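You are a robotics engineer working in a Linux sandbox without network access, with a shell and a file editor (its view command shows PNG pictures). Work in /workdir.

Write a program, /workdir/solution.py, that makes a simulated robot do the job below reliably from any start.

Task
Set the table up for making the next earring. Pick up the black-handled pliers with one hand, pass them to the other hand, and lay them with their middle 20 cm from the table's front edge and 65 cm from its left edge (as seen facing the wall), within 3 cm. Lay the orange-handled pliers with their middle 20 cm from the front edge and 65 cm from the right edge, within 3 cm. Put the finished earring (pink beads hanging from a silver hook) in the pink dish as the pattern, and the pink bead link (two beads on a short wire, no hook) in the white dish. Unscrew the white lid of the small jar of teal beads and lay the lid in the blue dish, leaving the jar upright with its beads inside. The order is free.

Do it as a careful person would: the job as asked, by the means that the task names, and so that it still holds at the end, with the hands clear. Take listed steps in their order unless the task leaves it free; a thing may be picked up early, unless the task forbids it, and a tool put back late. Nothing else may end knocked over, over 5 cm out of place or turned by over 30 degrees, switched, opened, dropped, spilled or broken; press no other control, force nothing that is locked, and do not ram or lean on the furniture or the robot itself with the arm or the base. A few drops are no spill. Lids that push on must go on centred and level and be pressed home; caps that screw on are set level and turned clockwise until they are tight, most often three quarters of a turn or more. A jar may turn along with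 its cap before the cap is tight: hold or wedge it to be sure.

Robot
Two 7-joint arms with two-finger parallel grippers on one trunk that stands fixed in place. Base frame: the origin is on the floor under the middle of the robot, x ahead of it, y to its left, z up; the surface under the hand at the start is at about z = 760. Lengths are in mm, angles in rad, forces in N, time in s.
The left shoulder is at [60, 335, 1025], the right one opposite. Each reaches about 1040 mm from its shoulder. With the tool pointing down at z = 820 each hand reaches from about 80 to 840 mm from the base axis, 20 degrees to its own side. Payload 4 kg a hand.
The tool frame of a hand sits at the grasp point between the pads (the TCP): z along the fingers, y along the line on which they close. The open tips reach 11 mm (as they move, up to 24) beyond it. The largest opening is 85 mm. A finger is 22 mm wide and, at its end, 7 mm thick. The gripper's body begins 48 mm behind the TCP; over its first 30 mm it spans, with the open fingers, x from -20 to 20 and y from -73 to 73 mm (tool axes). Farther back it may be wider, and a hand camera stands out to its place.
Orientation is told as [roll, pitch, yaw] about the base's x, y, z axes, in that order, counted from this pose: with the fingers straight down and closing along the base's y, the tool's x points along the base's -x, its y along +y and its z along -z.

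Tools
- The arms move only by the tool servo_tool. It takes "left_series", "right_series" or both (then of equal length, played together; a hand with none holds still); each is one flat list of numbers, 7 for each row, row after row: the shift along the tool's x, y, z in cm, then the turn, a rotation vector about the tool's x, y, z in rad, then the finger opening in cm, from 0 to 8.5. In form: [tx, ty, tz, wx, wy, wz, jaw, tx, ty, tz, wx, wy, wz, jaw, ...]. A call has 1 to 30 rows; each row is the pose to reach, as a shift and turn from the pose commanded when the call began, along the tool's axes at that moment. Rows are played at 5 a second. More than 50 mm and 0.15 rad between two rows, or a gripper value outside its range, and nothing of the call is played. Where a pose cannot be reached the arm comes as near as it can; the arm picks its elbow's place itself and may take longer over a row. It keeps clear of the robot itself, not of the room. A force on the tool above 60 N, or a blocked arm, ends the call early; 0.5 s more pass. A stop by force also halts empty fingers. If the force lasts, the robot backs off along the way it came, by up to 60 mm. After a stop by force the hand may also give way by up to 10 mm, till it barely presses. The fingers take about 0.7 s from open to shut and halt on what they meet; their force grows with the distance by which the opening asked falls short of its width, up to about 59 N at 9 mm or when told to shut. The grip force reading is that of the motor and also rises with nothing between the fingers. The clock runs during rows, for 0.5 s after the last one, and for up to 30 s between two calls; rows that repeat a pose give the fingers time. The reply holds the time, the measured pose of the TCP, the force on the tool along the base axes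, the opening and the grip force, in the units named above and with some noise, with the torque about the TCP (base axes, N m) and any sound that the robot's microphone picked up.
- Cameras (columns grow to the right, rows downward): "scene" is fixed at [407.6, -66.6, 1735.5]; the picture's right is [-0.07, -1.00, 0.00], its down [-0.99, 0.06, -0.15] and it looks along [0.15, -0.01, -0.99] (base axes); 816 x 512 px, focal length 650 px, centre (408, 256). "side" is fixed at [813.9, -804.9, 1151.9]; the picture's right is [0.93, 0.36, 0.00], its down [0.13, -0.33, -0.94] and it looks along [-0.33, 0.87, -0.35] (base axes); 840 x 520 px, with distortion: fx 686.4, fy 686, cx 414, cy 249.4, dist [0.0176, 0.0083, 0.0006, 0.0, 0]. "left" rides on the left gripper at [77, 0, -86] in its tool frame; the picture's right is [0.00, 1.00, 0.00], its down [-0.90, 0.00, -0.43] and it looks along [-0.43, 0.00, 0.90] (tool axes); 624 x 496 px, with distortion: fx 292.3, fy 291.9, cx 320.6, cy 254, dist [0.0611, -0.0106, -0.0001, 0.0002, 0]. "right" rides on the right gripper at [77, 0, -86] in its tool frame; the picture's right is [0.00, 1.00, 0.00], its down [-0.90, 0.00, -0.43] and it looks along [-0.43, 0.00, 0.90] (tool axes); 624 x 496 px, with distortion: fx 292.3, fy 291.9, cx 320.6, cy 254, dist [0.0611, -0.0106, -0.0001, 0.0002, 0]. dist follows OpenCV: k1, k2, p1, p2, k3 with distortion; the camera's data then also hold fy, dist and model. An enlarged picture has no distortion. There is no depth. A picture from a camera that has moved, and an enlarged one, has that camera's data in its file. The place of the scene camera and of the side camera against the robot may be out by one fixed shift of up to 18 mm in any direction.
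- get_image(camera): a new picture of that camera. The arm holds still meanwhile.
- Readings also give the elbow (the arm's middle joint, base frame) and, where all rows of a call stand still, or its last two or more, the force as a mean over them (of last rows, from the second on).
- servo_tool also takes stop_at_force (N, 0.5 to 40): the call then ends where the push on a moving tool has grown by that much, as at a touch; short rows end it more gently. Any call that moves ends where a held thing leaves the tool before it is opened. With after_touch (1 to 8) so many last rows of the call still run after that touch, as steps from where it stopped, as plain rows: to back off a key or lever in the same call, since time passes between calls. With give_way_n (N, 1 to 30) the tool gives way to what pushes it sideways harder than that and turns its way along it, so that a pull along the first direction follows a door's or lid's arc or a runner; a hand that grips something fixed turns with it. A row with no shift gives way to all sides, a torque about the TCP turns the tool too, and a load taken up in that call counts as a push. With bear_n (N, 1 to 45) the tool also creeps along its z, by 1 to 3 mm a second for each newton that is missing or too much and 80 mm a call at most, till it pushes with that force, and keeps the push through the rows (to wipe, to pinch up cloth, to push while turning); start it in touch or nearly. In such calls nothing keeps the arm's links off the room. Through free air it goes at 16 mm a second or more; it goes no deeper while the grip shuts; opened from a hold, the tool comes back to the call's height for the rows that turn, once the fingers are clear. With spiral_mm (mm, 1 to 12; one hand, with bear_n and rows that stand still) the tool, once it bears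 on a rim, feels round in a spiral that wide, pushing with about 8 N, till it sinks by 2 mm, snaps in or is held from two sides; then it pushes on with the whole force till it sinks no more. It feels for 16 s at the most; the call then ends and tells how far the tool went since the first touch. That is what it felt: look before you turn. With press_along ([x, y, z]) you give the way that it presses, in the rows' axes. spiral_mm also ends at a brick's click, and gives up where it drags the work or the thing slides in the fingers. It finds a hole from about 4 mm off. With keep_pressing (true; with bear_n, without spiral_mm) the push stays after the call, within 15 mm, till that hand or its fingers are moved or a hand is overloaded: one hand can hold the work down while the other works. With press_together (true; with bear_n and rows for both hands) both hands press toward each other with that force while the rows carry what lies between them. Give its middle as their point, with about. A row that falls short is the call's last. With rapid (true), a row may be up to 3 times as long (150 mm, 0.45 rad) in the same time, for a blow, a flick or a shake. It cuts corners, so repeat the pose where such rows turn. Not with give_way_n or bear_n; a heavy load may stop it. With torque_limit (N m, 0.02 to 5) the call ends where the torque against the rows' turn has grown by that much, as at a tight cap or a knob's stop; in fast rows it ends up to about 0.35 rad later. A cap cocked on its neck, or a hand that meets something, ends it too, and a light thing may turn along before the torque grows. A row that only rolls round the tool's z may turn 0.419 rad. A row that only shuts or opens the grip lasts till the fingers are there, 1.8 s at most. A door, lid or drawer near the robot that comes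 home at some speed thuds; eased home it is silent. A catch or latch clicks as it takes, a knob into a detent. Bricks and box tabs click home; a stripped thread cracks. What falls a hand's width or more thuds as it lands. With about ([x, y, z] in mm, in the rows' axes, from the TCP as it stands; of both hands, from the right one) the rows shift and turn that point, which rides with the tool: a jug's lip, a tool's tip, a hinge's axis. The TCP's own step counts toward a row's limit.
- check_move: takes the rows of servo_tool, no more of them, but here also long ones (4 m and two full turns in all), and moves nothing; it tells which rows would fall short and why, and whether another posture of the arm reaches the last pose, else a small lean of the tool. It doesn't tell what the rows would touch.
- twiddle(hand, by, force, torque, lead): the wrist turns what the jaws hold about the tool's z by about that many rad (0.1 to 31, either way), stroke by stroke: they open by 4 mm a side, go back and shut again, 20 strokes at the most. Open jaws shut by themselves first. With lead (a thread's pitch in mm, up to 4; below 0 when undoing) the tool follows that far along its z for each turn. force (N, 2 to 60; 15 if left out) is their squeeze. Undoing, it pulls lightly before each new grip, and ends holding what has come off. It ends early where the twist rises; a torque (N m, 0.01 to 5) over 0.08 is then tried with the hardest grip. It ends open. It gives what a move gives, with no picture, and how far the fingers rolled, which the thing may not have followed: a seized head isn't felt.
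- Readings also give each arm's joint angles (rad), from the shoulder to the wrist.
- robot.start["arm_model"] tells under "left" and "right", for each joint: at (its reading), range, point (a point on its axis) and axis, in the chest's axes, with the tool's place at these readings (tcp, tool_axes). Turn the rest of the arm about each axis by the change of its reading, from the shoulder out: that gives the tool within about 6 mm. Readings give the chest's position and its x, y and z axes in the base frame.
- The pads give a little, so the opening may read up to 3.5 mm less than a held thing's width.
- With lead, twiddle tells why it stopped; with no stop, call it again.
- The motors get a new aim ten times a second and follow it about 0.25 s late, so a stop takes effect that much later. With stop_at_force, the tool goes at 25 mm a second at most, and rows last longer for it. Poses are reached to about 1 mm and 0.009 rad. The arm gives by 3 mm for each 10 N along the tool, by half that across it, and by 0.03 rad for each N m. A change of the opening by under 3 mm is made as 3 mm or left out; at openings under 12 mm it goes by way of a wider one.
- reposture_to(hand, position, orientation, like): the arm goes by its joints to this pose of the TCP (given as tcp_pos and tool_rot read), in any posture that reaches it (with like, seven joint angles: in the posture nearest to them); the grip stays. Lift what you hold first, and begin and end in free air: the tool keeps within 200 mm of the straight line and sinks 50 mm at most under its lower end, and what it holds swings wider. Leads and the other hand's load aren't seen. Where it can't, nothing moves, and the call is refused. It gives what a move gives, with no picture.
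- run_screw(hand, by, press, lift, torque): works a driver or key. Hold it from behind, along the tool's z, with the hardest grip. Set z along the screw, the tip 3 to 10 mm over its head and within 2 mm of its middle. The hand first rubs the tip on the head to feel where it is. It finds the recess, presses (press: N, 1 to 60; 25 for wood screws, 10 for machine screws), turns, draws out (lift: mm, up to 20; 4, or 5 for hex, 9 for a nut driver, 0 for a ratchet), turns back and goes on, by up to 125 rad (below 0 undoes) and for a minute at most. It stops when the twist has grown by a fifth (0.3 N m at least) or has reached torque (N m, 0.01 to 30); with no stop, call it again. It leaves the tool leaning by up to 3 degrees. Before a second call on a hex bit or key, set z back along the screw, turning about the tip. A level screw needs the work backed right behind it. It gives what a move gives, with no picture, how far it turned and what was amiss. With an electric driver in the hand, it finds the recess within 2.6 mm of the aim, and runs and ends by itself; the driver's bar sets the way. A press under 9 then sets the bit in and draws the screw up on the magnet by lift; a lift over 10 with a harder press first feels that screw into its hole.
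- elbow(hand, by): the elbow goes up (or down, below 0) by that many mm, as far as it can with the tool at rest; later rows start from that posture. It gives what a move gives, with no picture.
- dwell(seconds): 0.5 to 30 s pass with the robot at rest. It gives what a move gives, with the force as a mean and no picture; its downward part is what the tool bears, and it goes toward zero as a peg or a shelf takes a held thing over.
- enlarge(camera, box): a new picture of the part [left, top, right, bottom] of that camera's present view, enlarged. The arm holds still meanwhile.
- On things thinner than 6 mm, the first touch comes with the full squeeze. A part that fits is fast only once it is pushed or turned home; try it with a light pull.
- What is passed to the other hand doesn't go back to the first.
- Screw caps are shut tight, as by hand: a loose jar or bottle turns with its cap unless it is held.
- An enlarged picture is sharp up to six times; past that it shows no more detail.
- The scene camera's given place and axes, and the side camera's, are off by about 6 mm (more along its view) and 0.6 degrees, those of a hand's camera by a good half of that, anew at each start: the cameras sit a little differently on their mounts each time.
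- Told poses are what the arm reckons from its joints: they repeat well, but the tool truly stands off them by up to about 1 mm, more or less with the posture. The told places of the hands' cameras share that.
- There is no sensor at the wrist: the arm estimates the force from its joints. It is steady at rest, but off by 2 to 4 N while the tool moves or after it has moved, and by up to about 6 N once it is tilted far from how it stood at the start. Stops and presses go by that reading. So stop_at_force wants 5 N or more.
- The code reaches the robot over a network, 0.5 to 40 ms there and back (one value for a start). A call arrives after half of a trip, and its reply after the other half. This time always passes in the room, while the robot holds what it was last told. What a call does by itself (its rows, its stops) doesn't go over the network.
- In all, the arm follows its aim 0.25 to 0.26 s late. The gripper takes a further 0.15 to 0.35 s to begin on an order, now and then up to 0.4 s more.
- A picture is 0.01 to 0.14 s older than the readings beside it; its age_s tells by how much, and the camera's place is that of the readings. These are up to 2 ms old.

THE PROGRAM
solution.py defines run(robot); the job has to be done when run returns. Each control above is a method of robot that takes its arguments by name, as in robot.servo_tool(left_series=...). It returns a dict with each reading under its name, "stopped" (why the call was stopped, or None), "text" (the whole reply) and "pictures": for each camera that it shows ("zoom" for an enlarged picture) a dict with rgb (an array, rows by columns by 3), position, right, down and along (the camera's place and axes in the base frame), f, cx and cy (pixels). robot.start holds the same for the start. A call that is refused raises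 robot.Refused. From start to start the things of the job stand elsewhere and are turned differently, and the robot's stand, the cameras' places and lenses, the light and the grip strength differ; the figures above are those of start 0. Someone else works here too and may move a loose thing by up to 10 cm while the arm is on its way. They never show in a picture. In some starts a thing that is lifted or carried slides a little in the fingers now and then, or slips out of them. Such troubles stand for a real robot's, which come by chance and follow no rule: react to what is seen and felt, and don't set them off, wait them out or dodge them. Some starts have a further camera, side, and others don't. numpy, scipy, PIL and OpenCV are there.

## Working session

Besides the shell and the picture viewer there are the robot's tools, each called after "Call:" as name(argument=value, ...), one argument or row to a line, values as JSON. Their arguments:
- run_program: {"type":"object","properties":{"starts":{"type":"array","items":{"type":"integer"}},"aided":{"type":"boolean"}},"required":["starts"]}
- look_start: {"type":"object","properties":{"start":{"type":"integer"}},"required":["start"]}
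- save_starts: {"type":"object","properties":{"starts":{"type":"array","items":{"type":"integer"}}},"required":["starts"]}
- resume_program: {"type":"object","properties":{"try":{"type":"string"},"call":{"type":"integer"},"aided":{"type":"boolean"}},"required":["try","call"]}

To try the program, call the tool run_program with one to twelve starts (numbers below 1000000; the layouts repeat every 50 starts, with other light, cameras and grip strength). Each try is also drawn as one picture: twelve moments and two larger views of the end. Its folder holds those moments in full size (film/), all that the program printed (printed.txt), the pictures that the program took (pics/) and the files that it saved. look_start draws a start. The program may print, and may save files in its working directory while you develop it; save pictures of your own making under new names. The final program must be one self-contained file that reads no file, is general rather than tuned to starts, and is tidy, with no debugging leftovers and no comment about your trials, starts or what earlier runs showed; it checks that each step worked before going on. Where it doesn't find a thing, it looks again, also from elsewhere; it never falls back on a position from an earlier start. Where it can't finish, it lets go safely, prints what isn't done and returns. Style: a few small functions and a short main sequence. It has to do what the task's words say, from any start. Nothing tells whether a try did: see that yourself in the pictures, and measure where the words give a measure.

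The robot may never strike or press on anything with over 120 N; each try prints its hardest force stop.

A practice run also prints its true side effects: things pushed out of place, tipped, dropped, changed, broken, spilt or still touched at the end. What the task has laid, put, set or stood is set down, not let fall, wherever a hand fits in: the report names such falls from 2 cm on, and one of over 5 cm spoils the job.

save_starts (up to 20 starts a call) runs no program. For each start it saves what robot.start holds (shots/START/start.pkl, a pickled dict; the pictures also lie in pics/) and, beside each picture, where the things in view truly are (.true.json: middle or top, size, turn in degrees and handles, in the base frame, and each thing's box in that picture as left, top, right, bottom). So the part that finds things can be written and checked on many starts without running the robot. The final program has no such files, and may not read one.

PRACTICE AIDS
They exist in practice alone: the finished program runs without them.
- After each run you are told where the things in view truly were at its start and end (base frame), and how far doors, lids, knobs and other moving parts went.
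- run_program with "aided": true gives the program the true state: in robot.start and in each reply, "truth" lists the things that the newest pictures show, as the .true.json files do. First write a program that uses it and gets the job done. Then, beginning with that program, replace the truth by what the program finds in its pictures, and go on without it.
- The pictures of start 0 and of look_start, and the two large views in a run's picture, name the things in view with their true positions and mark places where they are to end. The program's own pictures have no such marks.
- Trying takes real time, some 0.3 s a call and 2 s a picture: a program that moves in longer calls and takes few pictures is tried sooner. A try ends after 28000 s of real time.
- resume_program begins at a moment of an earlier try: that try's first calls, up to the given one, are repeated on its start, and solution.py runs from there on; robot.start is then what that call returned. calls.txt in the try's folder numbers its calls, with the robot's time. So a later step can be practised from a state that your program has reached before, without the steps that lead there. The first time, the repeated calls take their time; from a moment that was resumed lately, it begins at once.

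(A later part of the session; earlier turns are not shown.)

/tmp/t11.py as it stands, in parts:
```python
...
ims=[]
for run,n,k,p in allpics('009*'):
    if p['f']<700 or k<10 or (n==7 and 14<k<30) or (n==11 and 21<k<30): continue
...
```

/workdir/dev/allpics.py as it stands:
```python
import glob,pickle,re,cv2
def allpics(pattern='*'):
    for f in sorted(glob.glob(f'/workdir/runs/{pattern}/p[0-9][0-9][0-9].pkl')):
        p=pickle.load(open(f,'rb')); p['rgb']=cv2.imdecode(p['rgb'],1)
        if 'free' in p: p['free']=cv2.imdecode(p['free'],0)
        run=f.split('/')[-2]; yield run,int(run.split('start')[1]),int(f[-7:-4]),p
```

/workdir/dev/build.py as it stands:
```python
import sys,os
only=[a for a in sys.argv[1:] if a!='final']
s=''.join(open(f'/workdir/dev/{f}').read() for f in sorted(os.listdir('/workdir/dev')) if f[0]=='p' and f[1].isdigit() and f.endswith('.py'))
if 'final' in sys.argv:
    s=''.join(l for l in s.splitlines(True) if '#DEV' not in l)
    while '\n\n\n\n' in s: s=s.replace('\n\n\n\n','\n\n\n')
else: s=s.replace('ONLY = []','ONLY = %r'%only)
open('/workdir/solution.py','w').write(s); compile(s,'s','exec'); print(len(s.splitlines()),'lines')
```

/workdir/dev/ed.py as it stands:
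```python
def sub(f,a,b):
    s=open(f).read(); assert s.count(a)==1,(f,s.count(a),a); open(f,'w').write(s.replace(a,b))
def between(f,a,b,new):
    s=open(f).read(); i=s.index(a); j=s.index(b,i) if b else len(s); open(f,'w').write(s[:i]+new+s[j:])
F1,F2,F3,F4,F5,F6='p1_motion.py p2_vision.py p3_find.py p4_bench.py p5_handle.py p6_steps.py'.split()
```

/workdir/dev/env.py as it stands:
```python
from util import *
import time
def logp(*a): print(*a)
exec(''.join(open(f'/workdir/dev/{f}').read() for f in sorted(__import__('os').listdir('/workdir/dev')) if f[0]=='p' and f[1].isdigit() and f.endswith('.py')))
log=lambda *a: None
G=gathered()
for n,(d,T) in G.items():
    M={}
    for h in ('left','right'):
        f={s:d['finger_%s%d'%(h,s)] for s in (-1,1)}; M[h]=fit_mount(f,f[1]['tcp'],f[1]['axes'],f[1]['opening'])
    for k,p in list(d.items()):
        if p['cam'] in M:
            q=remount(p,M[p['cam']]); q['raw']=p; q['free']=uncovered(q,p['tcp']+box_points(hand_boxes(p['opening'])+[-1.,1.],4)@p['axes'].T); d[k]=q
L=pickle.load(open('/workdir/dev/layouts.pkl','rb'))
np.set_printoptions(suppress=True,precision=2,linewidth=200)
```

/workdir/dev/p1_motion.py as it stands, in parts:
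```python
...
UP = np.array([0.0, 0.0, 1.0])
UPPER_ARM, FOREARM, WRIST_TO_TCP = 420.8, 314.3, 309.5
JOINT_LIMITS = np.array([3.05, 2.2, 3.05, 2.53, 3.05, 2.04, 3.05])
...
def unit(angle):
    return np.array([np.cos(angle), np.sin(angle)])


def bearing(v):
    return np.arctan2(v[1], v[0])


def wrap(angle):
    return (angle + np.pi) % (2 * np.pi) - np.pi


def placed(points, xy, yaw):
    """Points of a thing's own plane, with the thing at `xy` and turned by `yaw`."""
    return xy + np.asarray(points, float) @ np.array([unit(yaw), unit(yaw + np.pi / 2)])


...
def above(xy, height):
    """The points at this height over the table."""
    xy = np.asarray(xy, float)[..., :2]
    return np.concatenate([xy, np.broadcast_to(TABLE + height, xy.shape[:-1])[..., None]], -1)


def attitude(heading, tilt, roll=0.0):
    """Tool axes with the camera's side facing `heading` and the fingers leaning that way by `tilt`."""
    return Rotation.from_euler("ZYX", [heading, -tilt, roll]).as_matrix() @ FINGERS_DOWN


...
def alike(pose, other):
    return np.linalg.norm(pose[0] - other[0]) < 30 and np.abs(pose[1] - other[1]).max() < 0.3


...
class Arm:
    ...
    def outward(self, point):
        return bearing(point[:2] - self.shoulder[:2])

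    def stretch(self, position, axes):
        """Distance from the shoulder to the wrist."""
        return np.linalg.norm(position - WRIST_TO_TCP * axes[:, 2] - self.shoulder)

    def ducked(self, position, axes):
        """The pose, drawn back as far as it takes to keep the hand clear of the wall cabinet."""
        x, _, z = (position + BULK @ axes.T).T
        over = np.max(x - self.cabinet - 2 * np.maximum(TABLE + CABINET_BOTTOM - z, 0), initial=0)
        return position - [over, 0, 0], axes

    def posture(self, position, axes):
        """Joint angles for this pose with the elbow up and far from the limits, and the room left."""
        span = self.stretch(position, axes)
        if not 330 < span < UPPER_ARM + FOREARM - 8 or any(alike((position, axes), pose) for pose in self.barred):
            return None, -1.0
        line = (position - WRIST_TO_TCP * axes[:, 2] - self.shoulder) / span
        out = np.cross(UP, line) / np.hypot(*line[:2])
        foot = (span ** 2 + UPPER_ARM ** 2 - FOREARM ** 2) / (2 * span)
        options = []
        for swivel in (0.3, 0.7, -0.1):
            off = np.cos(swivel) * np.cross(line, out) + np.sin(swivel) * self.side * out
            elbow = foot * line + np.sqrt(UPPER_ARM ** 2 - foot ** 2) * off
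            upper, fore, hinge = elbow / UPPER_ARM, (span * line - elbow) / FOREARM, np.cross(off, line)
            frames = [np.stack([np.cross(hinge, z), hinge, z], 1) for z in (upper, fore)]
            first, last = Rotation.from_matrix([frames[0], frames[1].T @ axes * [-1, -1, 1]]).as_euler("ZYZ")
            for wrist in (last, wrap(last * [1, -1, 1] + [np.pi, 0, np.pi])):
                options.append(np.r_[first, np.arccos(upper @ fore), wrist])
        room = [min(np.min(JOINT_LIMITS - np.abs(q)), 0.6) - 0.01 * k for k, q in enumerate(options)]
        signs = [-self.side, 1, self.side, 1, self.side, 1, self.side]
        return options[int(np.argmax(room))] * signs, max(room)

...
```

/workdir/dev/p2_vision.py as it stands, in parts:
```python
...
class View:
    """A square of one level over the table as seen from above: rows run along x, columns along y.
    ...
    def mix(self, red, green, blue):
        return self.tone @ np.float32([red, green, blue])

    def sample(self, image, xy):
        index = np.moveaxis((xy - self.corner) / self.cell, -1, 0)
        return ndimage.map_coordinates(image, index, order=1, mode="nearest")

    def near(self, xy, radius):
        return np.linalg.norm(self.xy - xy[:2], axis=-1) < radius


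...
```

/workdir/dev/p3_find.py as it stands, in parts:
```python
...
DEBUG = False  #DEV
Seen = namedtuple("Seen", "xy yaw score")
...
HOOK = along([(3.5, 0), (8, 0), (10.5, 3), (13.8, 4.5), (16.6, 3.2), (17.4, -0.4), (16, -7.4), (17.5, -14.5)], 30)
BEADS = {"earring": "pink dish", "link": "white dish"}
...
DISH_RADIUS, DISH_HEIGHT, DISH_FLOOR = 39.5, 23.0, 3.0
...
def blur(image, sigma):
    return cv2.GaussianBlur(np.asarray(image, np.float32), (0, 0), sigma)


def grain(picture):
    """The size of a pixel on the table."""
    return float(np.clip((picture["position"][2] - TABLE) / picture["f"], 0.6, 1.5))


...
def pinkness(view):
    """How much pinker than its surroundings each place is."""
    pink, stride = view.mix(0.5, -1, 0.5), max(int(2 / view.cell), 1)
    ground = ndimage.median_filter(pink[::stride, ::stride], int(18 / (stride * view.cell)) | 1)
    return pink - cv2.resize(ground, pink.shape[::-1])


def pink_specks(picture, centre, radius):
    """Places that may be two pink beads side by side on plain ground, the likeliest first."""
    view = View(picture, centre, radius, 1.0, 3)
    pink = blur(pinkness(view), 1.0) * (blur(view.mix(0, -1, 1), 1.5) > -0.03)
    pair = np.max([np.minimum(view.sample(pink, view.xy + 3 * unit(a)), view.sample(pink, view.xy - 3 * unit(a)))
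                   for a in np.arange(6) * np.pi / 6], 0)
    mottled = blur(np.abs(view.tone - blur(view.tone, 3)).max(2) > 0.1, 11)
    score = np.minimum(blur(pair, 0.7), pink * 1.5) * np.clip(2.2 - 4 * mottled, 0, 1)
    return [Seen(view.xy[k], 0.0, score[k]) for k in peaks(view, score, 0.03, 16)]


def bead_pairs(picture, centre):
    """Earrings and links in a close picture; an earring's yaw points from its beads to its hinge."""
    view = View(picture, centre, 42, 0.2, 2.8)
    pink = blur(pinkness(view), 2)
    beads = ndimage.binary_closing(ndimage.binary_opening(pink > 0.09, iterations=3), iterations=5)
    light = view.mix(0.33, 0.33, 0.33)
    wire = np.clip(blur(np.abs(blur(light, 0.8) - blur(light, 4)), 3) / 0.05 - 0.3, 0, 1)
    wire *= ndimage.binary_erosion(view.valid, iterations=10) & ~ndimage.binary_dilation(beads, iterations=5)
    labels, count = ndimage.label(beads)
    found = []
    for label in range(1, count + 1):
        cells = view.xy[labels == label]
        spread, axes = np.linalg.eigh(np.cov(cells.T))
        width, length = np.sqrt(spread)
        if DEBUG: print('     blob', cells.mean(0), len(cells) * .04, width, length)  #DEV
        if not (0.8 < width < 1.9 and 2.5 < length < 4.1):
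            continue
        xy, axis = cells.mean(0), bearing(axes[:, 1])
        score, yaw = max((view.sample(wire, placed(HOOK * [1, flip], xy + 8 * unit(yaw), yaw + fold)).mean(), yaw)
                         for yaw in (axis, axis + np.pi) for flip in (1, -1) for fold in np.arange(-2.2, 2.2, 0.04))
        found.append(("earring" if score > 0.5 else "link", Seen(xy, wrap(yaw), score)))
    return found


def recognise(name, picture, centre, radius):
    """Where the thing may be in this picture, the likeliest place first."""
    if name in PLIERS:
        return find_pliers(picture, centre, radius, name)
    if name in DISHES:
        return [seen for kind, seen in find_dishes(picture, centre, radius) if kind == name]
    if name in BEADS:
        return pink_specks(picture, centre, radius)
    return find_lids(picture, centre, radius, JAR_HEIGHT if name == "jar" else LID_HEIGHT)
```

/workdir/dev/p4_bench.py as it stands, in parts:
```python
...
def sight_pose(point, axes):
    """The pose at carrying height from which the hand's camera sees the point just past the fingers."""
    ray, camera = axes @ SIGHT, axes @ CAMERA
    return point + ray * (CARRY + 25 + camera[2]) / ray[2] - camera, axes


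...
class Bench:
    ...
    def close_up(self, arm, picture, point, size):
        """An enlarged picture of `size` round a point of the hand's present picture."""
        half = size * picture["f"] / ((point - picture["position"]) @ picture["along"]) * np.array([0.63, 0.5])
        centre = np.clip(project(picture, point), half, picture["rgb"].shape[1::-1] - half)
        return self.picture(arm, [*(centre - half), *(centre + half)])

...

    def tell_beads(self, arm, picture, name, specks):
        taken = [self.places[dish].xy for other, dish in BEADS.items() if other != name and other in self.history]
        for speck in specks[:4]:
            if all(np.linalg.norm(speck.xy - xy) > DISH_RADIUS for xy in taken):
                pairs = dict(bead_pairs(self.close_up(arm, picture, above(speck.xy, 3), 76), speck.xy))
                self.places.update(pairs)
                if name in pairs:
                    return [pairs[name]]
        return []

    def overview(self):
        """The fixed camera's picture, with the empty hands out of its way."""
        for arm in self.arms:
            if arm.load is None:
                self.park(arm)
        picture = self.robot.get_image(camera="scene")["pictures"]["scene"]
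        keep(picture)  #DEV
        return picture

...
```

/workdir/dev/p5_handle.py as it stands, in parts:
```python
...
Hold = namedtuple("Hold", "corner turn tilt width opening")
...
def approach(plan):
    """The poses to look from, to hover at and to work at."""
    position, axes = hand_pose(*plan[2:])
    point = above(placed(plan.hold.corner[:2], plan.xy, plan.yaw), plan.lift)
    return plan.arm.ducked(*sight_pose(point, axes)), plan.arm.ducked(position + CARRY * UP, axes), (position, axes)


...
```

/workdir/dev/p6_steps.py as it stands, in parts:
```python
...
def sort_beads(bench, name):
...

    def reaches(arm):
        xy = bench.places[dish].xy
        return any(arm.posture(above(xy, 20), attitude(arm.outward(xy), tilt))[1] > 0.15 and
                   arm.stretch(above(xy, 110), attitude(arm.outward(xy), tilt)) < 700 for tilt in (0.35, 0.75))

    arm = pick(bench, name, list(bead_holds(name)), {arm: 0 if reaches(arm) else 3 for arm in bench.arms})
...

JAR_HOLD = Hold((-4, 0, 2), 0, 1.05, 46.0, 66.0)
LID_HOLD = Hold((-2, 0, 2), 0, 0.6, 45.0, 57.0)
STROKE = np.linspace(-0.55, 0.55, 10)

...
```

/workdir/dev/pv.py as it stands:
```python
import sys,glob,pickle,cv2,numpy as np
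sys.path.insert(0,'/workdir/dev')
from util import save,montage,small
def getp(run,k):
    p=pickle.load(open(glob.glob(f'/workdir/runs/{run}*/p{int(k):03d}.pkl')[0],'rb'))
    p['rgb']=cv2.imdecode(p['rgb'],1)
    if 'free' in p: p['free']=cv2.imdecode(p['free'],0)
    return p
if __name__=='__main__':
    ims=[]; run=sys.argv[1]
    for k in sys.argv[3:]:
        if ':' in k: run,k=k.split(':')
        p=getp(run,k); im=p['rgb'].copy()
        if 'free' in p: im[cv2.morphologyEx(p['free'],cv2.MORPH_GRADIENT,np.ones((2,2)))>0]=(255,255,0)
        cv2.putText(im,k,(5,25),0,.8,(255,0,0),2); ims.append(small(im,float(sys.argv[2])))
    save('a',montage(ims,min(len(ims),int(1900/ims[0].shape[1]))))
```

```bash
cd /workdir/dev; python - <<'E'
from ed import *
sub(F1,"""        span = self.stretch(position, axes)
        if not 330 < span < UPPER_ARM + FOREARM - 8 or any(alike((position, axes), pose) for pose in self.barred):
            return None, -1.0
        line = (position - WRIST_TO_TCP * axes[:, 2] - self.shoulder) / span
""","""        wrist = position - WRIST_TO_TCP * axes[:, 2]
        span = np.linalg.norm(wrist - self.shoulder)
        barred = any(alike((position, axes), pose) for pose in self.barred)
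        if barred or wrist[0] < TRUNK_CLEARANCE or not 330 < span < UPPER_ARM + FOREARM - 8:
            return None, -1.0
        line = (wrist - self.shoulder) / span
""")
sub(F1,"""            for wrist in (last, wrap(last * [1, -1, 1] + [np.pi, 0, np.pi])):
                options.append(np.r_[first, np.arccos(upper @ fore), wrist])""","""            for hand in (last, wrap(last * [1, -1, 1] + [np.pi, 0, np.pi])):
                options.append(np.r_[first, np.arccos(upper @ fore), hand])""")
sub(F1,"UPPER_ARM, FOREARM, WRIST_TO_TCP = 420.8, 314.3, 309.5","UPPER_ARM, FOREARM, WRIST_TO_TCP, TRUNK_CLEARANCE = 420.8, 314.3, 309.5, 150.0")
sub(F3,"""    score = np.minimum(blur(pair, 0.7), pink * 1.5) * np.clip(2.2 - 4 * mottled, 0, 1)
""","""    plain = np.clip(6 * ((0.55 if grain(picture) < 1.2 else 0.33) - mottled), 0, 1)
    score = np.minimum(blur(pair, 0.7), pink * 1.5) * plain
""")
between(F3,"def bead_pairs","def recognise",'''def bead_pairs(picture, centre):
    """Earrings and links in a close picture; an earring's yaw points from its beads to its hinge."""
    view = View(picture, centre, 42, 0.2, 2.8)
    pink = blur(pinkness(view), 2)
    beads = ndimage.binary_closing(ndimage.binary_opening(pink > 0.09, iterations=3), iterations=5)
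    light = view.mix(0.33, 0.33, 0.33)
    wire = np.clip(blur(np.abs(blur(light, 0.8) - blur(light, 4)), 3) / 0.05 - 0.3, 0, 1)
    wire *= ndimage.binary_erosion(view.valid, iterations=10) & ~ndimage.binary_dilation(beads, iterations=5)
    hue = blur(view.tone - light[..., None], 3)
    motley = np.abs(hue - blur(hue, 15)).max(2) > 0.04
    labels, count = ndimage.label(beads)
    found = []
    for label in range(1, count + 1):
        cells = view.xy[labels == label]
        spread, axes = np.linalg.eigh(np.cov(cells.T))
        width, length = np.sqrt(spread)
        if DEBUG: print('     blob', cells.mean(0), len(cells) * .04, width, length)  #DEV
        if not (0.8 < width < 1.9 and 2.5 < length < 4.1):
            continue
        xy, axis = cells.mean(0), bearing(axes[:, 1])
        loops = view.sample(wire, placed(list(itertools.product((-9, -8, 8, 9), (-1, 1))), xy, axis)).mean()
        if DEBUG: print('     loops', loops)  #DEV
        if loops < 0.25 or motley[view.near(xy, 24) & ~view.near(xy, 8)].mean() > 0.25:
            continue
        score, yaw = max((view.sample(wire, placed(HOOK * [1, flip], xy + 8 * unit(yaw), yaw + fold)).mean(), yaw)
                         for yaw in (axis, axis + np.pi) for flip in (1, -1) for fold in np.arange(-2.2, 2.2, 0.04))
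        found.append(("earring" if score > 0.5 else "link", Seen(xy, wrap(yaw), score)))
    return found


''')
between(F4,"    def tell_beads","    def overview",'''    def tell_beads(self, arm, picture, name, specks):
        """Enlarges the specks till one is the thing; once the other pair of beads is sorted, any pair left is."""
        filled = [self.places[dish].xy for other, dish in BEADS.items() if other != name and other in self.history]
        for speck in [s for s in specks if all(np.linalg.norm(s.xy - xy) > DISH_RADIUS for xy in filled)][:4]:
            pairs = bead_pairs(self.close_up(arm, picture, above(speck.xy, 3), 76), speck.xy)
            pairs = {name if filled else kind: seen for kind, seen in pairs
                     if all(np.linalg.norm(seen.xy - xy) > DISH_RADIUS for xy in filled)}
            self.places.update(pairs)
            if name in pairs:
                return [pairs[name]]
        return []

''')
sub(F5,"""    return plan.arm.ducked(*sight_pose(point, axes)), plan""","""    sight = sight_pose(point, attitude(plan.yaw + plan.hold.turn, min(plan.hold.tilt, 0.75)))
    return plan.arm.ducked(*sight), plan""")
sub(F6,"""JAR_HOLD = Hold((-4, 0, 2), 0, 1.05, 46.0, 66.0)
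LID_HOLD = Hold((-2, 0, 2), 0, 0.6, 45.0, 57.0)
STROKE = np.linspace(-0.55, 0.55, 10)""","""JAR_HOLD = Hold((-5.5, 0, 2), 0, 0.95, 46.0, 66.0)
LID_HOLD = Hold((-2, 0, 3), 0, 0.6, 45.0, 57.0)
STROKE = np.linspace(-0.5, 0.5, 10)""")
sub(F6,"""    def reaches(arm):
        xy = bench.places[dish].xy
        return any(arm.posture(above(xy, 20), attitude(arm.outward(xy), tilt))[1] > 0.15 and
                   arm.stretch(above(xy, 110), attitude(arm.outward(xy), tilt)) < 700 for tilt in (0.35, 0.75))
""","""    def reaches(arm):
        xy = bench.places[dish].xy
        return any(all(arm.posture(above(xy, height), attitude(arm.outward(xy), tilt))[1] > 0.15 for height in (20, 150))
                   for tilt in (0.15, 0.35, 0.75))
""")
between(F1,"    def stretch","    def ducked","")
E
grep -n "stretch" p*.py; sed -i 's/^for run,n,k,p in allpics/import env; env.DEBUG=False\n&/' /tmp/t11.py; python /tmp/t11.py | wc -l; python - <<'E'
import sys; sys.path.insert(0,'/workdir/dev')
import env; from env import *
from pv import getp
env.DEBUG=True
for run,k,c in (('009_start2',30,(630,-60)),('009_start7',37,(437,-182)),('009_start11',31,(920,425)),('009_start2',18,(881,-42))): print(bead_pairs(getp(run,k),np.array(c,float)))
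E
python build.py
```

```text
23
     blob [629.64 -60.25] 48.76 1.2600976711090919 3.2729197132370316
     loops 0.5946591
[('link', Seen(xy=array([629.64, -60.25]), yaw=np.float64(-2.4480488052355116), score=np.float32(0.007597523)))]
     blob [ 436.79 -182.05] 47.76 1.2553325883839876 3.2586122193681204
     loops 0.6945772
[('link', Seen(xy=array([ 436.79, -182.05]), yaw=np.float64(-1.1967113013732433), score=np.float32(0.009065077)))]
     blob [896.9 432.4] 1.6 0.32751776205269995 0.41189220976253615
     blob [911.89 444.93] 274.36 5.956893928239265 7.210252799347783
     blob [914.92 409.75] 18.72 1.1052696132590496 1.3566252961861371
     blob [923.92 408.22] 51.72 1.2977715270166654 3.7862917330221584
     loops 0.05776348
     blob [945.3  434.94] 393.72 8.519504331725237 9.924015332267162
     blob [938.67 453.37] 4.96 0.46668985535522745 0.8537679413708497
     blob [939.01 405.73] 11.96 0.7870071520860307 1.2429385301708509
     blob [960.31 450.22] 13.0 0.512007866934692 2.38772857633853
[]
     blob [881.24 -42.02] 57.32 1.2968880855376064 3.7720642324157674
     loops 0.99047107
[('earring', Seen(xy=array([881.24, -42.02]), yaw=np.float64(-2.4417141077855904), score=np.float32(0.9144891)))]
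1269 lines
```

Call:
run_program(
  starts=[0,1,5,7,10,11,16,19],
)

```text
start 0: the program ran to its end; ended at 387 s after 291 calls; force stops 0; side effects: none; picture: runs/011_start0/film.png
truly, at the start (base frame, mm): flat-nose pliers middle [839.0, -14.0, 765.0], turned -90.0 degrees; work table top [750.0, 50.0, 760.0], turned -90.0 degrees; round-nose pliers middle [638.0, -45.0, 766.0], turned -90.0 degrees; sorting dish middle [711.0, -134.0, 772.0], turned -82.0 degrees; bead link middle [794.0, 146.0, 763.0], turned 114.0 degrees; sorting dish middle [580.0, -321.0, 772.0], turned 155.0 degrees; teal bead jar middle [580.0, -190.0, 789.0], turned -90.0 degrees; sorting dish middle [546.0, 108.0, 772.0], turned -179.0 degrees; jar lid middle [580.0, -190.0, 815.0], turned -90.0 degrees; round-nose pliers handle middle [612.0, -49.0, 766.0], turned to -0.0 degrees (shut 0.0, open 15.0); ear hook middle [720.0, 69.0, 761.0], turned -166.0 degrees; bead drop middle [732.0, 255.0, 763.0], turned to -101.7 degrees (shut -125.0, open 125.0); brass bangle middle [720.0, -370.0, 762.0], turned -90.0 degrees; sponge middle [680.0, -480.0, 776.0]; steel bangle middle [750.0, -285.0, 762.0], turned -90.0 degrees; flat-nose pliers handle middle [834.0, 25.0, 764.0], turned to -0.0 degrees (shut 0.0, open 24.0)
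truly, at the end (base frame, mm): flat-nose pliers middle [566.0, 172.0, 765.0], turned 61.0 degrees; work table top [750.0, 50.0, 760.0], turned -90.0 degrees; round-nose pliers middle [559.0, -53.0, 766.0], turned -119.0 degrees; sorting dish middle [711.0, -133.0, 772.0], turned -82.0 degrees; bead link middle [578.0, -322.0, 767.0], turned 50.0 degrees; sorting dish middle [582.0, -321.0, 772.0], turned 154.0 degrees; teal bead jar middle [578.0, -187.0, 789.0], turned -73.0 degrees; sorting dish middle [521.0, 85.0, 772.0], turned -176.0 degrees; kitchen scale tare button middle [624.0, 615.0, 779.0], slid to -0.0 (shut 0.0, open 2.0); sponge middle [680.0, -480.0, 776.0]; water jug middle [730.0, -625.0, 832.0], turned -70.0 degrees; kitchen scale middle [710.0, 670.0, 769.0], turned -90.0 degrees; brass bangle middle [720.0, -370.0, 762.0], turned -90.0 degrees
truly, parts that move: round-nose pliers handle turns from 0 (shut) to 15 (open) degrees: -0 at the start, -0 to -0 on the way, -0 at the end; bead drop turns from -125 (shut) to 125 (open) degrees: -101.7 at the start, -125 to -101.7 on the way, -124.5 at the end; flat-nose pliers handle turns from 0 (shut) to 24 (open) degrees: -0 at the start, -0 to 1.4 on the way, -0 at the end; kitchen scale tare button slides from 0 (shut) to 2 (open) mm: -0 at the start, -0 to -0 on the way, -0 at the end; cleaner start key slides from 0 (shut) to 2 (open) mm: -0 at the start, -0 to -0 on the way, -0 at the end; pin end turns from 0 (shut) to 85 (open) degrees: -0 at the start, -0 to -0 on the way, -0 at the end; pin end turns from 0 (shut) to 85 (open) degrees: -0 at the start, -0 to -0 on the way, -0 at the end; pin end turns from 0 (shut) to 85 (open) degrees: 0 at the start, 0 to 0 on the way, 0 at the end
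trouble: stopped in row 3 (left hand): the held thing left the tool; the comman
trouble: it found no way there; nothing moved
trouble: it found no way there; nothing moved
trouble: it found no way there; nothing moved
trouble: it found no way there; nothing moved
Not done: unscrew the lid and lay it in the blue dish

start 1: the program ran to its end; ended at 351 s after 243 calls; force stops 0; side effects: dish was pushed out of place; picture: runs/011_start1/film.png
truly, at the start (base frame, mm): flat-nose pliers middle [739.0, 86.0, 765.0], turned -90.0 degrees; work table top [650.0, 150.0, 760.0], turned -90.0 degrees; round-nose pliers middle [658.0, 74.0, 766.0], turned -90.0 degrees; sorting dish middle [521.0, -198.0, 772.0], turned 88.0 degrees; bead link middle [694.0, 246.0, 763.0], turned 114.0 degrees; sorting dish middle [573.0, -14.0, 772.0], turned 175.0 degrees; teal bead jar middle [480.0, -90.0, 789.0], turned -90.0 degrees; sorting dish middle [435.0, 249.0, 772.0], turned -96.0 degrees; jar lid middle [480.0, -90.0, 815.0], turned -90.0 degrees; ear hook middle [605.0, 226.0, 761.0], turned -29.0 degrees; ear hook middle [620.0, 169.0, 761.0], turned -166.0 degrees; ear hook middle [592.0, 305.0, 761.0], turned -35.0 degrees; round-nose pliers handle middle [632.0, 70.0, 766.0], turned to -0.0 degrees (shut 0.0, open 15.0); head pin middle [572.0, 364.0, 761.0], turned 164.0 degrees; head pin middle [589.0, 363.0, 761.0], turned -178.0 degrees; flat-nose pliers handle middle [734.0, 125.0, 764.0], turned to -0.0 degrees (shut 0.0, open 24.0)
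truly, at the end (base frame, mm): flat-nose pliers middle [445.0, 264.0, 765.0], turned 141.0 degrees; work table top [650.0, 150.0, 760.0], turned -90.0 degrees; round-nose pliers middle [460.0, 49.0, 766.0], turned -103.0 degrees; bead earring middle [510.0, -195.0, 765.0], turned 127.0 degrees; sorting dish middle [521.0, -198.0, 772.0], turned 87.0 degrees; bead link middle [572.0, -14.0, 767.0], turned 46.0 degrees; sorting dish middle [574.0, -14.0, 772.0], turned 175.0 degrees; teal bead jar middle [481.0, -93.0, 789.0], turned -90.0 degrees; sorting dish middle [392.0, 216.0, 772.0], turned -86.0 degrees; water jug middle [630.0, -525.0, 832.0], turned -70.0 degrees; kitchen scale tare button middle [524.0, 715.0, 779.0], slid to -0.0 (shut 0.0, open 2.0); sponge middle [580.0, -380.0, 776.0]; kitchen scale middle [610.0, 770.0, 769.0], turned -90.0 degrees; brass bangle middle [620.0, -270.0, 762.0], turned -90.0 degrees; bead drop middle [520.0, -202.0, 767.0], turned to -122.9 degrees (shut -125.0, open 125.0); flat-nose pliers handle middle [478.0, 245.0, 764.0], turned to -0.0 degrees (shut 0.0, open 24.0)
truly, parts that move: round-nose pliers handle turns from 0 (shut) to 15 (open) degrees: -0 at the start, -0 to -0 on the way, -0 at the end; flat-nose pliers handle turns from 0 (shut) to 24 (open) degrees: -0 at the start, -0 to -0 on the way, -0 at the end; kitchen scale tare button slides from 0 (shut) to 2 (open) mm: -0 at the start, -0 to -0 on the way, -0 at the end; cleaner start key slides from 0 (shut) to 2 (open) mm: -0 at the start, -0 to -0 on the way, -0 at the end; cleaner time key slides from 0 (shut) to 2 (open) mm: -0 at the start, -0 to -0 on the way, -0 at the end; bead drop turns from -125 (shut) to 125 (open) degrees: -101.7 at the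 start, -125 to -101.7 on the way, -122.9 at the end

start 5: the program ran to its end; ended at 336 s after 233 calls; force stops 0; side effects: none; picture: runs/011_start5/film.png
truly, at the start (base frame, mm): flat-nose pliers middle [739.0, 36.0, 765.0], turned -90.0 degrees; work table top [650.0, 100.0, 760.0], turned -90.0 degrees; round-nose pliers middle [535.0, 14.0, 766.0], turned -90.0 degrees; bead earring middle [490.0, 92.0, 761.0], turned 169.0 degrees; sorting dish middle [710.0, -160.0, 772.0], turned -90.0 degrees; bead link middle [694.0, 196.0, 763.0], turned 114.0 degrees; sorting dish middle [389.0, -142.0, 772.0], turned 117.0 degrees; teal bead jar middle [480.0, -140.0, 789.0], turned -90.0 degrees; sorting dish middle [370.0, 34.0, 772.0], turned 43.0 degrees; jar lid middle [480.0, -140.0, 815.0], turned -90.0 degrees; brass bangle middle [620.0, -320.0, 762.0], turned -90.0 degrees; steel bangle middle [650.0, -235.0, 762.0], turned -90.0 degrees; ear hook middle [593.0, 255.0, 761.0], turned -35.0 degrees; head pin middle [568.0, 314.0, 761.0], turned 160.0 degrees; head pin middle [572.0, 314.0, 761.0], turned 164.0 degrees; head pin middle [576.0, 313.0, 761.0], turned 169.0 degrees
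truly, at the end (base frame, mm): flat-nose pliers middle [450.0, 212.0, 765.0], turned 82.0 degrees; work table top [650.0, 100.0, 760.0], turned -90.0 degrees; round-nose pliers middle [460.0, -2.0, 766.0], turned -87.0 degrees; bead earring middle [702.0, -164.0, 765.0], turned 172.0 degrees; sorting dish middle [710.0, -160.0, 772.0], turned -90.0 degrees; bead link middle [390.0, -141.0, 767.0], turned 60.0 degrees; sorting dish middle [389.0, -142.0, 772.0], turned 117.0 degrees; teal bead jar middle [481.0, -140.0, 789.0], turned -90.0 degrees; sorting dish middle [370.0, 34.0, 772.0], turned 43.0 degrees; kitchen scale tare button middle [524.0, 665.0, 779.0], slid to -0.0 (shut 0.0, open 2.0); water jug middle [630.0, -575.0, 832.0], turned -70.0 degrees; sponge middle [580.0, -430.0, 776.0]; kitchen scale middle [610.0, 720.0, 769.0], turned -90.0 degrees; brass bangle middle [620.0, -320.0, 762.0], turned -90.0 degrees; head pin middle [568.0, 314.0, 761.0], turned 160.0 degrees; head pin middle [572.0, 314.0, 761.0], turned 164.0 degrees
truly, parts that move: kitchen scale tare button slides from 0 (shut) to 2 (open) mm: -0 at the start, -0 to -0 on the way, -0 at the end; round-nose pliers handle turns from 0 (shut) to 15 (open) degrees: -0 at the start, -0 to -0 on the way, -0 at the end; bead drop turns from -125 (shut) to 125 (open) degrees: -101.7 at the start, -125 to -96.5 on the way, -124.8 at the end; pin end turns from 0 (shut) to 85 (open) degrees: -0 at the start, -0 to -0 on the way, -0 at the end; pin end turns from 0 (shut) to 85 (open) degrees: 0 at the start, 0 to 0 on the way, 0 at the end; pin end turns from 0 (shut) to 85 (open) degrees: 0 at the start, 0 to 0 on the way, 0 at the end; pin end turns from 0 (shut) to 85 (open) degrees: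 0 at the start, 0 to 0 on the way, 0 at the end; pin end turns from 0 (shut) to 85 (open) degrees: 0 at the start, 0 to 0 on the way, 0 at the end

start 7: the program ran to its end; ended at 383 s after 273 calls; force stops 0; side effects: none; picture: runs/011_start7/film.png
truly, at the start (base frame, mm): flat-nose pliers middle [739.0, 86.0, 765.0], turned -90.0 degrees; work table top [650.0, 150.0, 760.0], turned -90.0 degrees; round-nose pliers middle [662.0, 32.0, 766.0], turned -90.0 degrees; bead earring middle [910.0, 265.0, 761.0], turned -48.0 degrees; sorting dish middle [710.0, -110.0, 772.0], turned -90.0 degrees; bead link middle [694.0, 246.0, 763.0], turned 114.0 degrees; sorting dish middle [438.0, -184.0, 772.0], turned 7.0 degrees; teal bead jar middle [480.0, -90.0, 789.0], turned -90.0 degrees; sorting dish middle [453.0, 181.0, 772.0], turned -7.0 degrees; jar lid middle [480.0, -90.0, 815.0], turned -90.0 degrees; steel bangle middle [650.0, -185.0, 762.0], turned -90.0 degrees; brass bangle middle [620.0, -270.0, 762.0], turned -90.0 degrees; sponge middle [580.0, -380.0, 776.0]; gift box lid middle [770.0, -210.0, 781.0], turned -90.0 degrees; round-nose pliers handle middle [636.0, 28.0, 766.0], turned to -0.0 degrees (shut 0.0, open 15.0); ear hook middle [605.0, 226.0, 761.0], turned -29.0 degrees
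truly, at the end (base frame, mm): flat-nose pliers middle [446.0, 275.0, 765.0], turned 96.0 degrees; work table top [650.0, 150.0, 760.0], turned -90.0 degrees; round-nose pliers middle [460.0, 49.0, 766.0], turned -103.0 degrees; bead earring middle [802.0, 73.0, 761.0], turned -129.0 degrees; sorting dish middle [710.0, -110.0, 772.0], turned -90.0 degrees; bead link middle [438.0, -184.0, 767.0], turned 44.0 degrees; sorting dish middle [438.0, -184.0, 772.0], turned 7.0 degrees; teal bead jar middle [480.0, -91.0, 789.0], turned -90.0 degrees; sorting dish middle [451.0, 181.0, 772.0], turned -7.0 degrees; water jug middle [630.0, -525.0, 832.0], turned -70.0 degrees; kitchen scale tare button middle [524.0, 715.0, 779.0], slid to -0.0 (shut 0.0, open 2.0); sponge middle [580.0, -380.0, 776.0]; head pin middle [572.0, 364.0, 761.0], turned 164.0 degrees; head pin middle [576.0, 363.0, 761.0], turned 169.0 degrees; head pin middle [581.0, 363.0, 761.0], turned 174.0 degrees; head pin middle [585.0, 366.0, 761.0], turned 178.0 degrees
truly, parts that move: round-nose pliers handle turns from 0 (shut) to 15 (open) degrees: -0 at the start, -0 to -0 on the way, -0 at the end; kitchen scale tare button slides from 0 (shut) to 2 (open) mm: -0 at the start, -0 to -0 on the way, -0 at the end; cleaner start key slides from 0 (shut) to 2 (open) mm: -0 at the start, -0 to -0 on the way, -0 at the end; bead drop turns from -125 (shut) to 125 (open) degrees: -101.7 at the start, -125 to -16.7 on the way, -16.7 at the end; flat-nose pliers handle turns from 0 (shut) to 24 (open) degrees: -0 at the start, -0 to 0.1 on the way, -0 at the end; pin end turns from 0 (shut) to 85 (open) degrees: 0 at the start, 0 to 0 on the way, 0 at the end; pin end turns from 0 (shut) to 85 (open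) degrees: 0 at the start, 0 to 0 on the way, 0 at the end; pin end turns from 0 (shut) to 85 (open) degrees: 0 at the start, 0 to 0 on the way, 0 at the end
trouble: stopped in row 4 (left hand): the held thing left the tool; the comman
trouble: the fingers closed on nothing
trouble: the fingers closed on nothing
trouble: the fingers closed on nothing
Not done: put the earring in the pink dish

start 10: the program ran to its end; ended at 334 s after 231 calls; force stops 0; side effects: none; picture: runs/011_start10/film.png
truly, at the start (base frame, mm): flat-nose pliers middle [789.0, 86.0, 765.0], turned -90.0 degrees; work table top [700.0, 150.0, 760.0], turned -90.0 degrees; round-nose pliers middle [711.0, 33.0, 766.0], turned -90.0 degrees; bead earring middle [568.0, 340.0, 761.0], turned 33.0 degrees; sorting dish middle [631.0, -33.0, 772.0], turned -1.0 degrees; bead link middle [744.0, 246.0, 763.0], turned 114.0 degrees; sorting dish middle [558.0, -218.0, 772.0], turned -125.0 degrees; teal bead jar middle [530.0, -90.0, 789.0], turned -90.0 degrees; sorting dish middle [475.0, 31.0, 772.0], turned -75.0 degrees; jar lid middle [530.0, -90.0, 815.0], turned -90.0 degrees; bead drop middle [562.0, 327.0, 763.0], turned to -101.7 degrees (shut -125.0, open 125.0); ear hook middle [643.0, 305.0, 761.0], turned -35.0 degrees; head pin middle [618.0, 364.0, 761.0], turned 160.0 degrees; head pin middle [622.0, 364.0, 761.0], turned 164.0 degrees; head pin middle [626.0, 363.0, 761.0], turned 169.0 degrees; head pin middle [631.0, 363.0, 761.0], turned 174.0 degrees
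truly, at the end (base frame, mm): flat-nose pliers middle [501.0, 265.0, 765.0], turned 81.0 degrees; work table top [700.0, 150.0, 760.0], turned -90.0 degrees; round-nose pliers middle [492.0, 53.0, 766.0], turned 107.0 degrees; bead earring middle [629.0, -34.0, 766.0], turned -130.0 degrees; sorting dish middle [631.0, -33.0, 772.0], turned 0.0 degrees; bead link middle [560.0, -216.0, 767.0], turned 45.0 degrees; sorting dish middle [559.0, -218.0, 772.0], turned -125.0 degrees; teal bead jar middle [532.0, -92.0, 789.0], turned -91.0 degrees; sorting dish middle [444.0, 6.0, 772.0], turned -73.0 degrees; water jug middle [680.0, -525.0, 832.0], turned -70.0 degrees; sponge middle [630.0, -380.0, 776.0]; head pin middle [618.0, 364.0, 761.0], turned 160.0 degrees; head pin middle [622.0, 364.0, 761.0], turned 164.0 degrees; head pin middle [626.0, 363.0, 761.0], turned 169.0 degrees; head pin middle [631.0, 363.0, 761.0], turned 174.0 degrees; head pin middle [635.0, 366.0, 761.0], turned 178.0 degrees
truly, parts that move: bead drop turns from -125 (shut) to 125 (open) degrees: -101.7 at the start, -101.7 to 8.7 on the way, 8.7 at the end; kitchen scale tare button slides from 0 (shut) to 2 (open) mm: -0 at the start, -0 to -0 on the way, -0 at the end; round-nose pliers handle turns from 0 (shut) to 15 (open) degrees: -0 at the start, -0 to -0 on the way, -0 at the end; pin end turns from 0 (shut) to 85 (open) degrees: 0 at the start, 0 to 0 on the way, 0 at the end; pin end turns from 0 (shut) to 85 (open) degrees: 0 at the start, 0 to 0 on the way, 0 at the end; pin end turns from 0 (shut) to 85 (open) degrees: 0 at the start, 0 to 0 on the way, 0 at the end; pin end turns from 0 (shut) to 85 (open) degrees: 0 at the start, 0 to 0 on the way, 0 at the end; pin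 end turns from 0 (shut) to 85 (open) degrees: 0 at the start, 0 to 0 on the way, 0 at the end

start 11: the program ran to its end; ended at 330 s after 225 calls; force stops 0; side effects: none; picture: runs/011_start11/film.png
truly, at the start (base frame, mm): flat-nose pliers middle [839.0, 86.0, 765.0], turned -90.0 degrees; work table top [750.0, 150.0, 760.0], turned -90.0 degrees; round-nose pliers middle [749.0, 48.0, 766.0], turned -90.0 degrees; sorting dish middle [810.0, -110.0, 772.0], turned -90.0 degrees; bead link middle [794.0, 246.0, 763.0], turned 114.0 degrees; sorting dish middle [593.0, -217.0, 772.0], turned -156.0 degrees; teal bead jar middle [580.0, -90.0, 789.0], turned -90.0 degrees; sorting dish middle [522.0, 5.0, 772.0], turned 91.0 degrees; jar lid middle [580.0, -90.0, 815.0], turned -90.0 degrees; ear hook middle [705.0, 226.0, 761.0], turned -29.0 degrees; steel bangle middle [750.0, -185.0, 762.0], turned -90.0 degrees; brass bangle middle [720.0, -270.0, 762.0], turned -90.0 degrees; ear hook middle [720.0, 195.0, 761.0], turned -92.0 degrees; ear hook middle [737.0, 291.0, 761.0], turned -1.0 degrees; ear hook middle [720.0, 169.0, 761.0], turned -166.0 degrees; sponge middle [680.0, -380.0, 776.0]
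truly, at the end (base frame, mm): flat-nose pliers middle [551.0, 262.0, 765.0], turned 66.0 degrees; work table top [750.0, 150.0, 760.0], turned -90.0 degrees; round-nose pliers middle [545.0, 55.0, 766.0], turned 152.0 degrees; sorting dish middle [810.0, -111.0, 772.0], turned -90.0 degrees; bead link middle [593.0, -219.0, 767.0], turned 59.0 degrees; sorting dish middle [593.0, -217.0, 772.0], turned -156.0 degrees; teal bead jar middle [580.0, -90.0, 789.0], turned -90.0 degrees; sorting dish middle [521.0, 5.0, 772.0], turned 91.0 degrees; kitchen scale tare button middle [624.0, 715.0, 779.0], slid to -0.0 (shut 0.0, open 2.0); water jug middle [730.0, -525.0, 832.0], turned -70.0 degrees; sponge middle [680.0, -380.0, 776.0]; kitchen scale middle [710.0, 770.0, 769.0], turned -90.0 degrees; brass bangle middle [720.0, -270.0, 762.0], turned -90.0 degrees
truly, parts that move: round-nose pliers handle turns from 0 (shut) to 15 (open) degrees: -0 at the start, -0 to -0 on the way, -0 at the end; kitchen scale tare button slides from 0 (shut) to 2 (open) mm: -0 at the start, -0 to -0 on the way, -0 at the end; cleaner start key slides from 0 (shut) to 2 (open) mm: -0 at the start, -0 to -0 on the way, -0 at the end; bead drop turns from -125 (shut) to 125 (open) degrees: -101.7 at the start, -101.7 to -2.3 on the way, -2.3 at the end; flat-nose pliers handle turns from 0 (shut) to 24 (open) degrees: -0 at the start, -0 to -0 on the way, -0 at the end; pin end turns from 0 (shut) to 85 (open) degrees: 0 at the start, 0 to 0 on the way, 0 at the end

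start 16: the program ran to its end; ended at 406 s after 293 calls; force stops 0; side effects: none; picture: runs/011_start16/film.png
truly, at the start (base frame, mm): flat-nose pliers middle [839.0, 86.0, 765.0], turned -90.0 degrees; work table top [750.0, 150.0, 760.0], turned -90.0 degrees; round-nose pliers middle [712.0, 65.0, 766.0], turned -90.0 degrees; bead earring middle [934.0, 108.0, 761.0], turned -169.0 degrees; sorting dish middle [717.0, -95.0, 772.0], turned -86.0 degrees; bead link middle [794.0, 246.0, 763.0], turned 114.0 degrees; sorting dish middle [554.0, -172.0, 772.0], turned -89.0 degrees; teal bead jar middle [580.0, -90.0, 789.0], turned -90.0 degrees; sorting dish middle [509.0, 313.0, 772.0], turned -119.0 degrees; jar lid middle [580.0, -90.0, 815.0], turned -90.0 degrees; ear hook middle [692.0, 305.0, 761.0], turned -35.0 degrees; head pin middle [668.0, 364.0, 761.0], turned 160.0 degrees; head pin middle [672.0, 364.0, 761.0], turned 164.0 degrees; head pin middle [676.0, 363.0, 761.0], turned 169.0 degrees; head pin middle [681.0, 364.0, 761.0], turned 174.0 degrees; ear hook middle [705.0, 226.0, 761.0], turned -29.0 degrees
truly, at the end (base frame, mm): flat-nose pliers middle [574.0, 236.0, 765.0], turned -39.0 degrees; work table top [750.0, 150.0, 760.0], turned -90.0 degrees; round-nose pliers middle [560.0, 48.0, 766.0], turned -104.0 degrees; bead earring middle [729.0, -99.0, 765.0], turned 67.0 degrees; sorting dish middle [718.0, -96.0, 772.0], turned -85.0 degrees; bead link middle [552.0, -173.0, 767.0], turned 30.0 degrees; sorting dish middle [555.0, -172.0, 772.0], turned -89.0 degrees; teal bead jar middle [579.0, -93.0, 789.0], turned -92.0 degrees; sorting dish middle [510.0, 310.0, 772.0], turned -119.0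 degrees; water jug middle [730.0, -525.0, 832.0], turned -70.0 degrees; sponge middle [680.0, -380.0, 776.0]; jar lid middle [508.0, 309.0, 770.0], turned 92.0 degrees; head pin middle [668.0, 364.0, 761.0], turned 160.0 degrees; head pin middle [672.0, 364.0, 761.0], turned 164.0 degrees; head pin middle [676.0, 363.0, 761.0], turned 169.0 degrees; head pin middle [681.0, 364.0, 761.0], turned 174.0 degrees
truly, parts that move: kitchen scale tare button slides from 0 (shut) to 2 (open) mm: -0 at the start, -0 to -0 on the way, -0 at the end; cleaner start key slides from 0 (shut) to 2 (open) mm: -0 at the start, -0 to -0 on the way, -0 at the end; flat-nose pliers handle turns from 0 (shut) to 24 (open) degrees: -0 at the start, -0 to -0 on the way, -0 at the end; bead drop turns from -125 (shut) to 125 (open) degrees: -101.7 at the start, -125 to 45.3 on the way, -1.9 at the end; round-nose pliers handle turns from 0 (shut) to 15 (open) degrees: -0 at the start, -0 to -0 on the way, -0 at the end
trouble: stopped in row 7 (left hand): the held thing left the tool; the comman
trouble: the fingers closed on nothing
trouble: stopped in row 3 (left hand): the held thing left the tool; the comman
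Not done: put the earring in the pink dish

start 19: the program ran to its end; ended at 515 s after 345 calls; force stops 0; side effects: dish was pushed out of place; picture: runs/011_start19/film.png
truly, at the start (base frame, mm): flat-nose pliers middle [739.0, 36.0, 765.0], turned -90.0 degrees; work table top [650.0, 100.0, 760.0], turned -90.0 degrees; round-nose pliers middle [570.0, -17.0, 766.0], turned -90.0 degrees; sorting dish middle [889.0, -283.0, 772.0], turned -7.0 degrees; bead link middle [694.0, 196.0, 763.0], turned 114.0 degrees; sorting dish middle [600.0, -150.0, 772.0], turned -90.0 degrees; teal bead jar middle [480.0, -140.0, 789.0], turned -90.0 degrees; sorting dish middle [469.0, 191.0, 772.0], turned 95.0 degrees; jar lid middle [480.0, -140.0, 815.0], turned -90.0 degrees; steel bangle middle [650.0, -235.0, 762.0], turned -90.0 degrees; round-nose pliers handle middle [544.0, -21.0, 766.0], turned to -0.0 degrees (shut 0.0, open 15.0); brass bangle middle [620.0, -320.0, 762.0], turned -90.0 degrees; ear hook middle [605.0, 176.0, 761.0], turned -29.0 degrees; ear hook middle [621.0, 150.0, 761.0], turned -5.0 degrees; ear hook middle [620.0, 145.0, 761.0], turned -92.0 degrees; ear hook middle [621.0, 119.0, 761.0], turned 9.0 degrees
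truly, at the end (base frame, mm): flat-nose pliers middle [439.0, 185.0, 765.0], turned -100.0 degrees; work table top [650.0, 100.0, 760.0], turned -90.0 degrees; round-nose pliers middle [459.0, -2.0, 766.0], turned -103.0 degrees; sorting dish middle [889.0, -283.0, 772.0], turned -7.0 degrees; bead link middle [600.0, -149.0, 767.0], turned 45.0 degrees; sorting dish middle [600.0, -150.0, 772.0], turned -90.0 degrees; teal bead jar middle [476.0, -138.0, 789.0], turned -91.0 degrees; sorting dish middle [506.0, 153.0, 772.0], turned 91.0 degrees; kitchen scale tare button middle [524.0, 665.0, 779.0], slid to -0.0 (shut 0.0, open 2.0); water jug middle [630.0, -575.0, 832.0], turned -70.0 degrees; sponge middle [580.0, -430.0, 776.0]; kitchen scale middle [610.0, 720.0, 769.0], turned -90.0 degrees; brass bangle middle [620.0, -320.0, 762.0], turned -90.0 degrees; steel bangle middle [650.0, -235.0, 762.0], turned -90.0 degrees; cleaner start key middle [786.0, -466.0, 802.0], slid to -0.0 (shut 0.0, open 2.0); cleaner time key middle [786.0, -394.0, 802.0], slid to -0.0 (shut 0.0, open 2.0)
truly, parts that move: round-nose pliers handle turns from 0 (shut) to 15 (open) degrees: -0 at the start, -0 to -0 on the way, -0 at the end; kitchen scale tare button slides from 0 (shut) to 2 (open) mm: -0 at the start, -0 to -0 on the way, -0 at the end; cleaner time key slides from 0 (shut) to 2 (open) mm: -0 at the start, -0 to -0 on the way, -0 at the end; cleaner start key slides from 0 (shut) to 2 (open) mm: -0 at the start, -0 to -0 on the way, -0 at the end; flat-nose pliers handle turns from 0 (shut) to 24 (open) degrees: -0 at the start, -0 to -0 on the way, -0 at the end; bead drop turns from -125 (shut) to 125 (open) degrees: -101.7 at the start, -125 to -85.2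 on the way, -86.1 at the end; cleaner lid turns from 0 (shut) to 100 (open) degrees: -0 at the start, -0 to -0 on the way, -0 at the end; pin end turns from 0 (shut) to 85 (open) degrees: -0 at the start, -0 to -0 on the way, -0 at the end
trouble: the fingers closed on nothing
trouble: the fingers closed on nothing
trouble: the fingers closed on nothing
Not done: unscrew the lid and lay it in the blue dish
```

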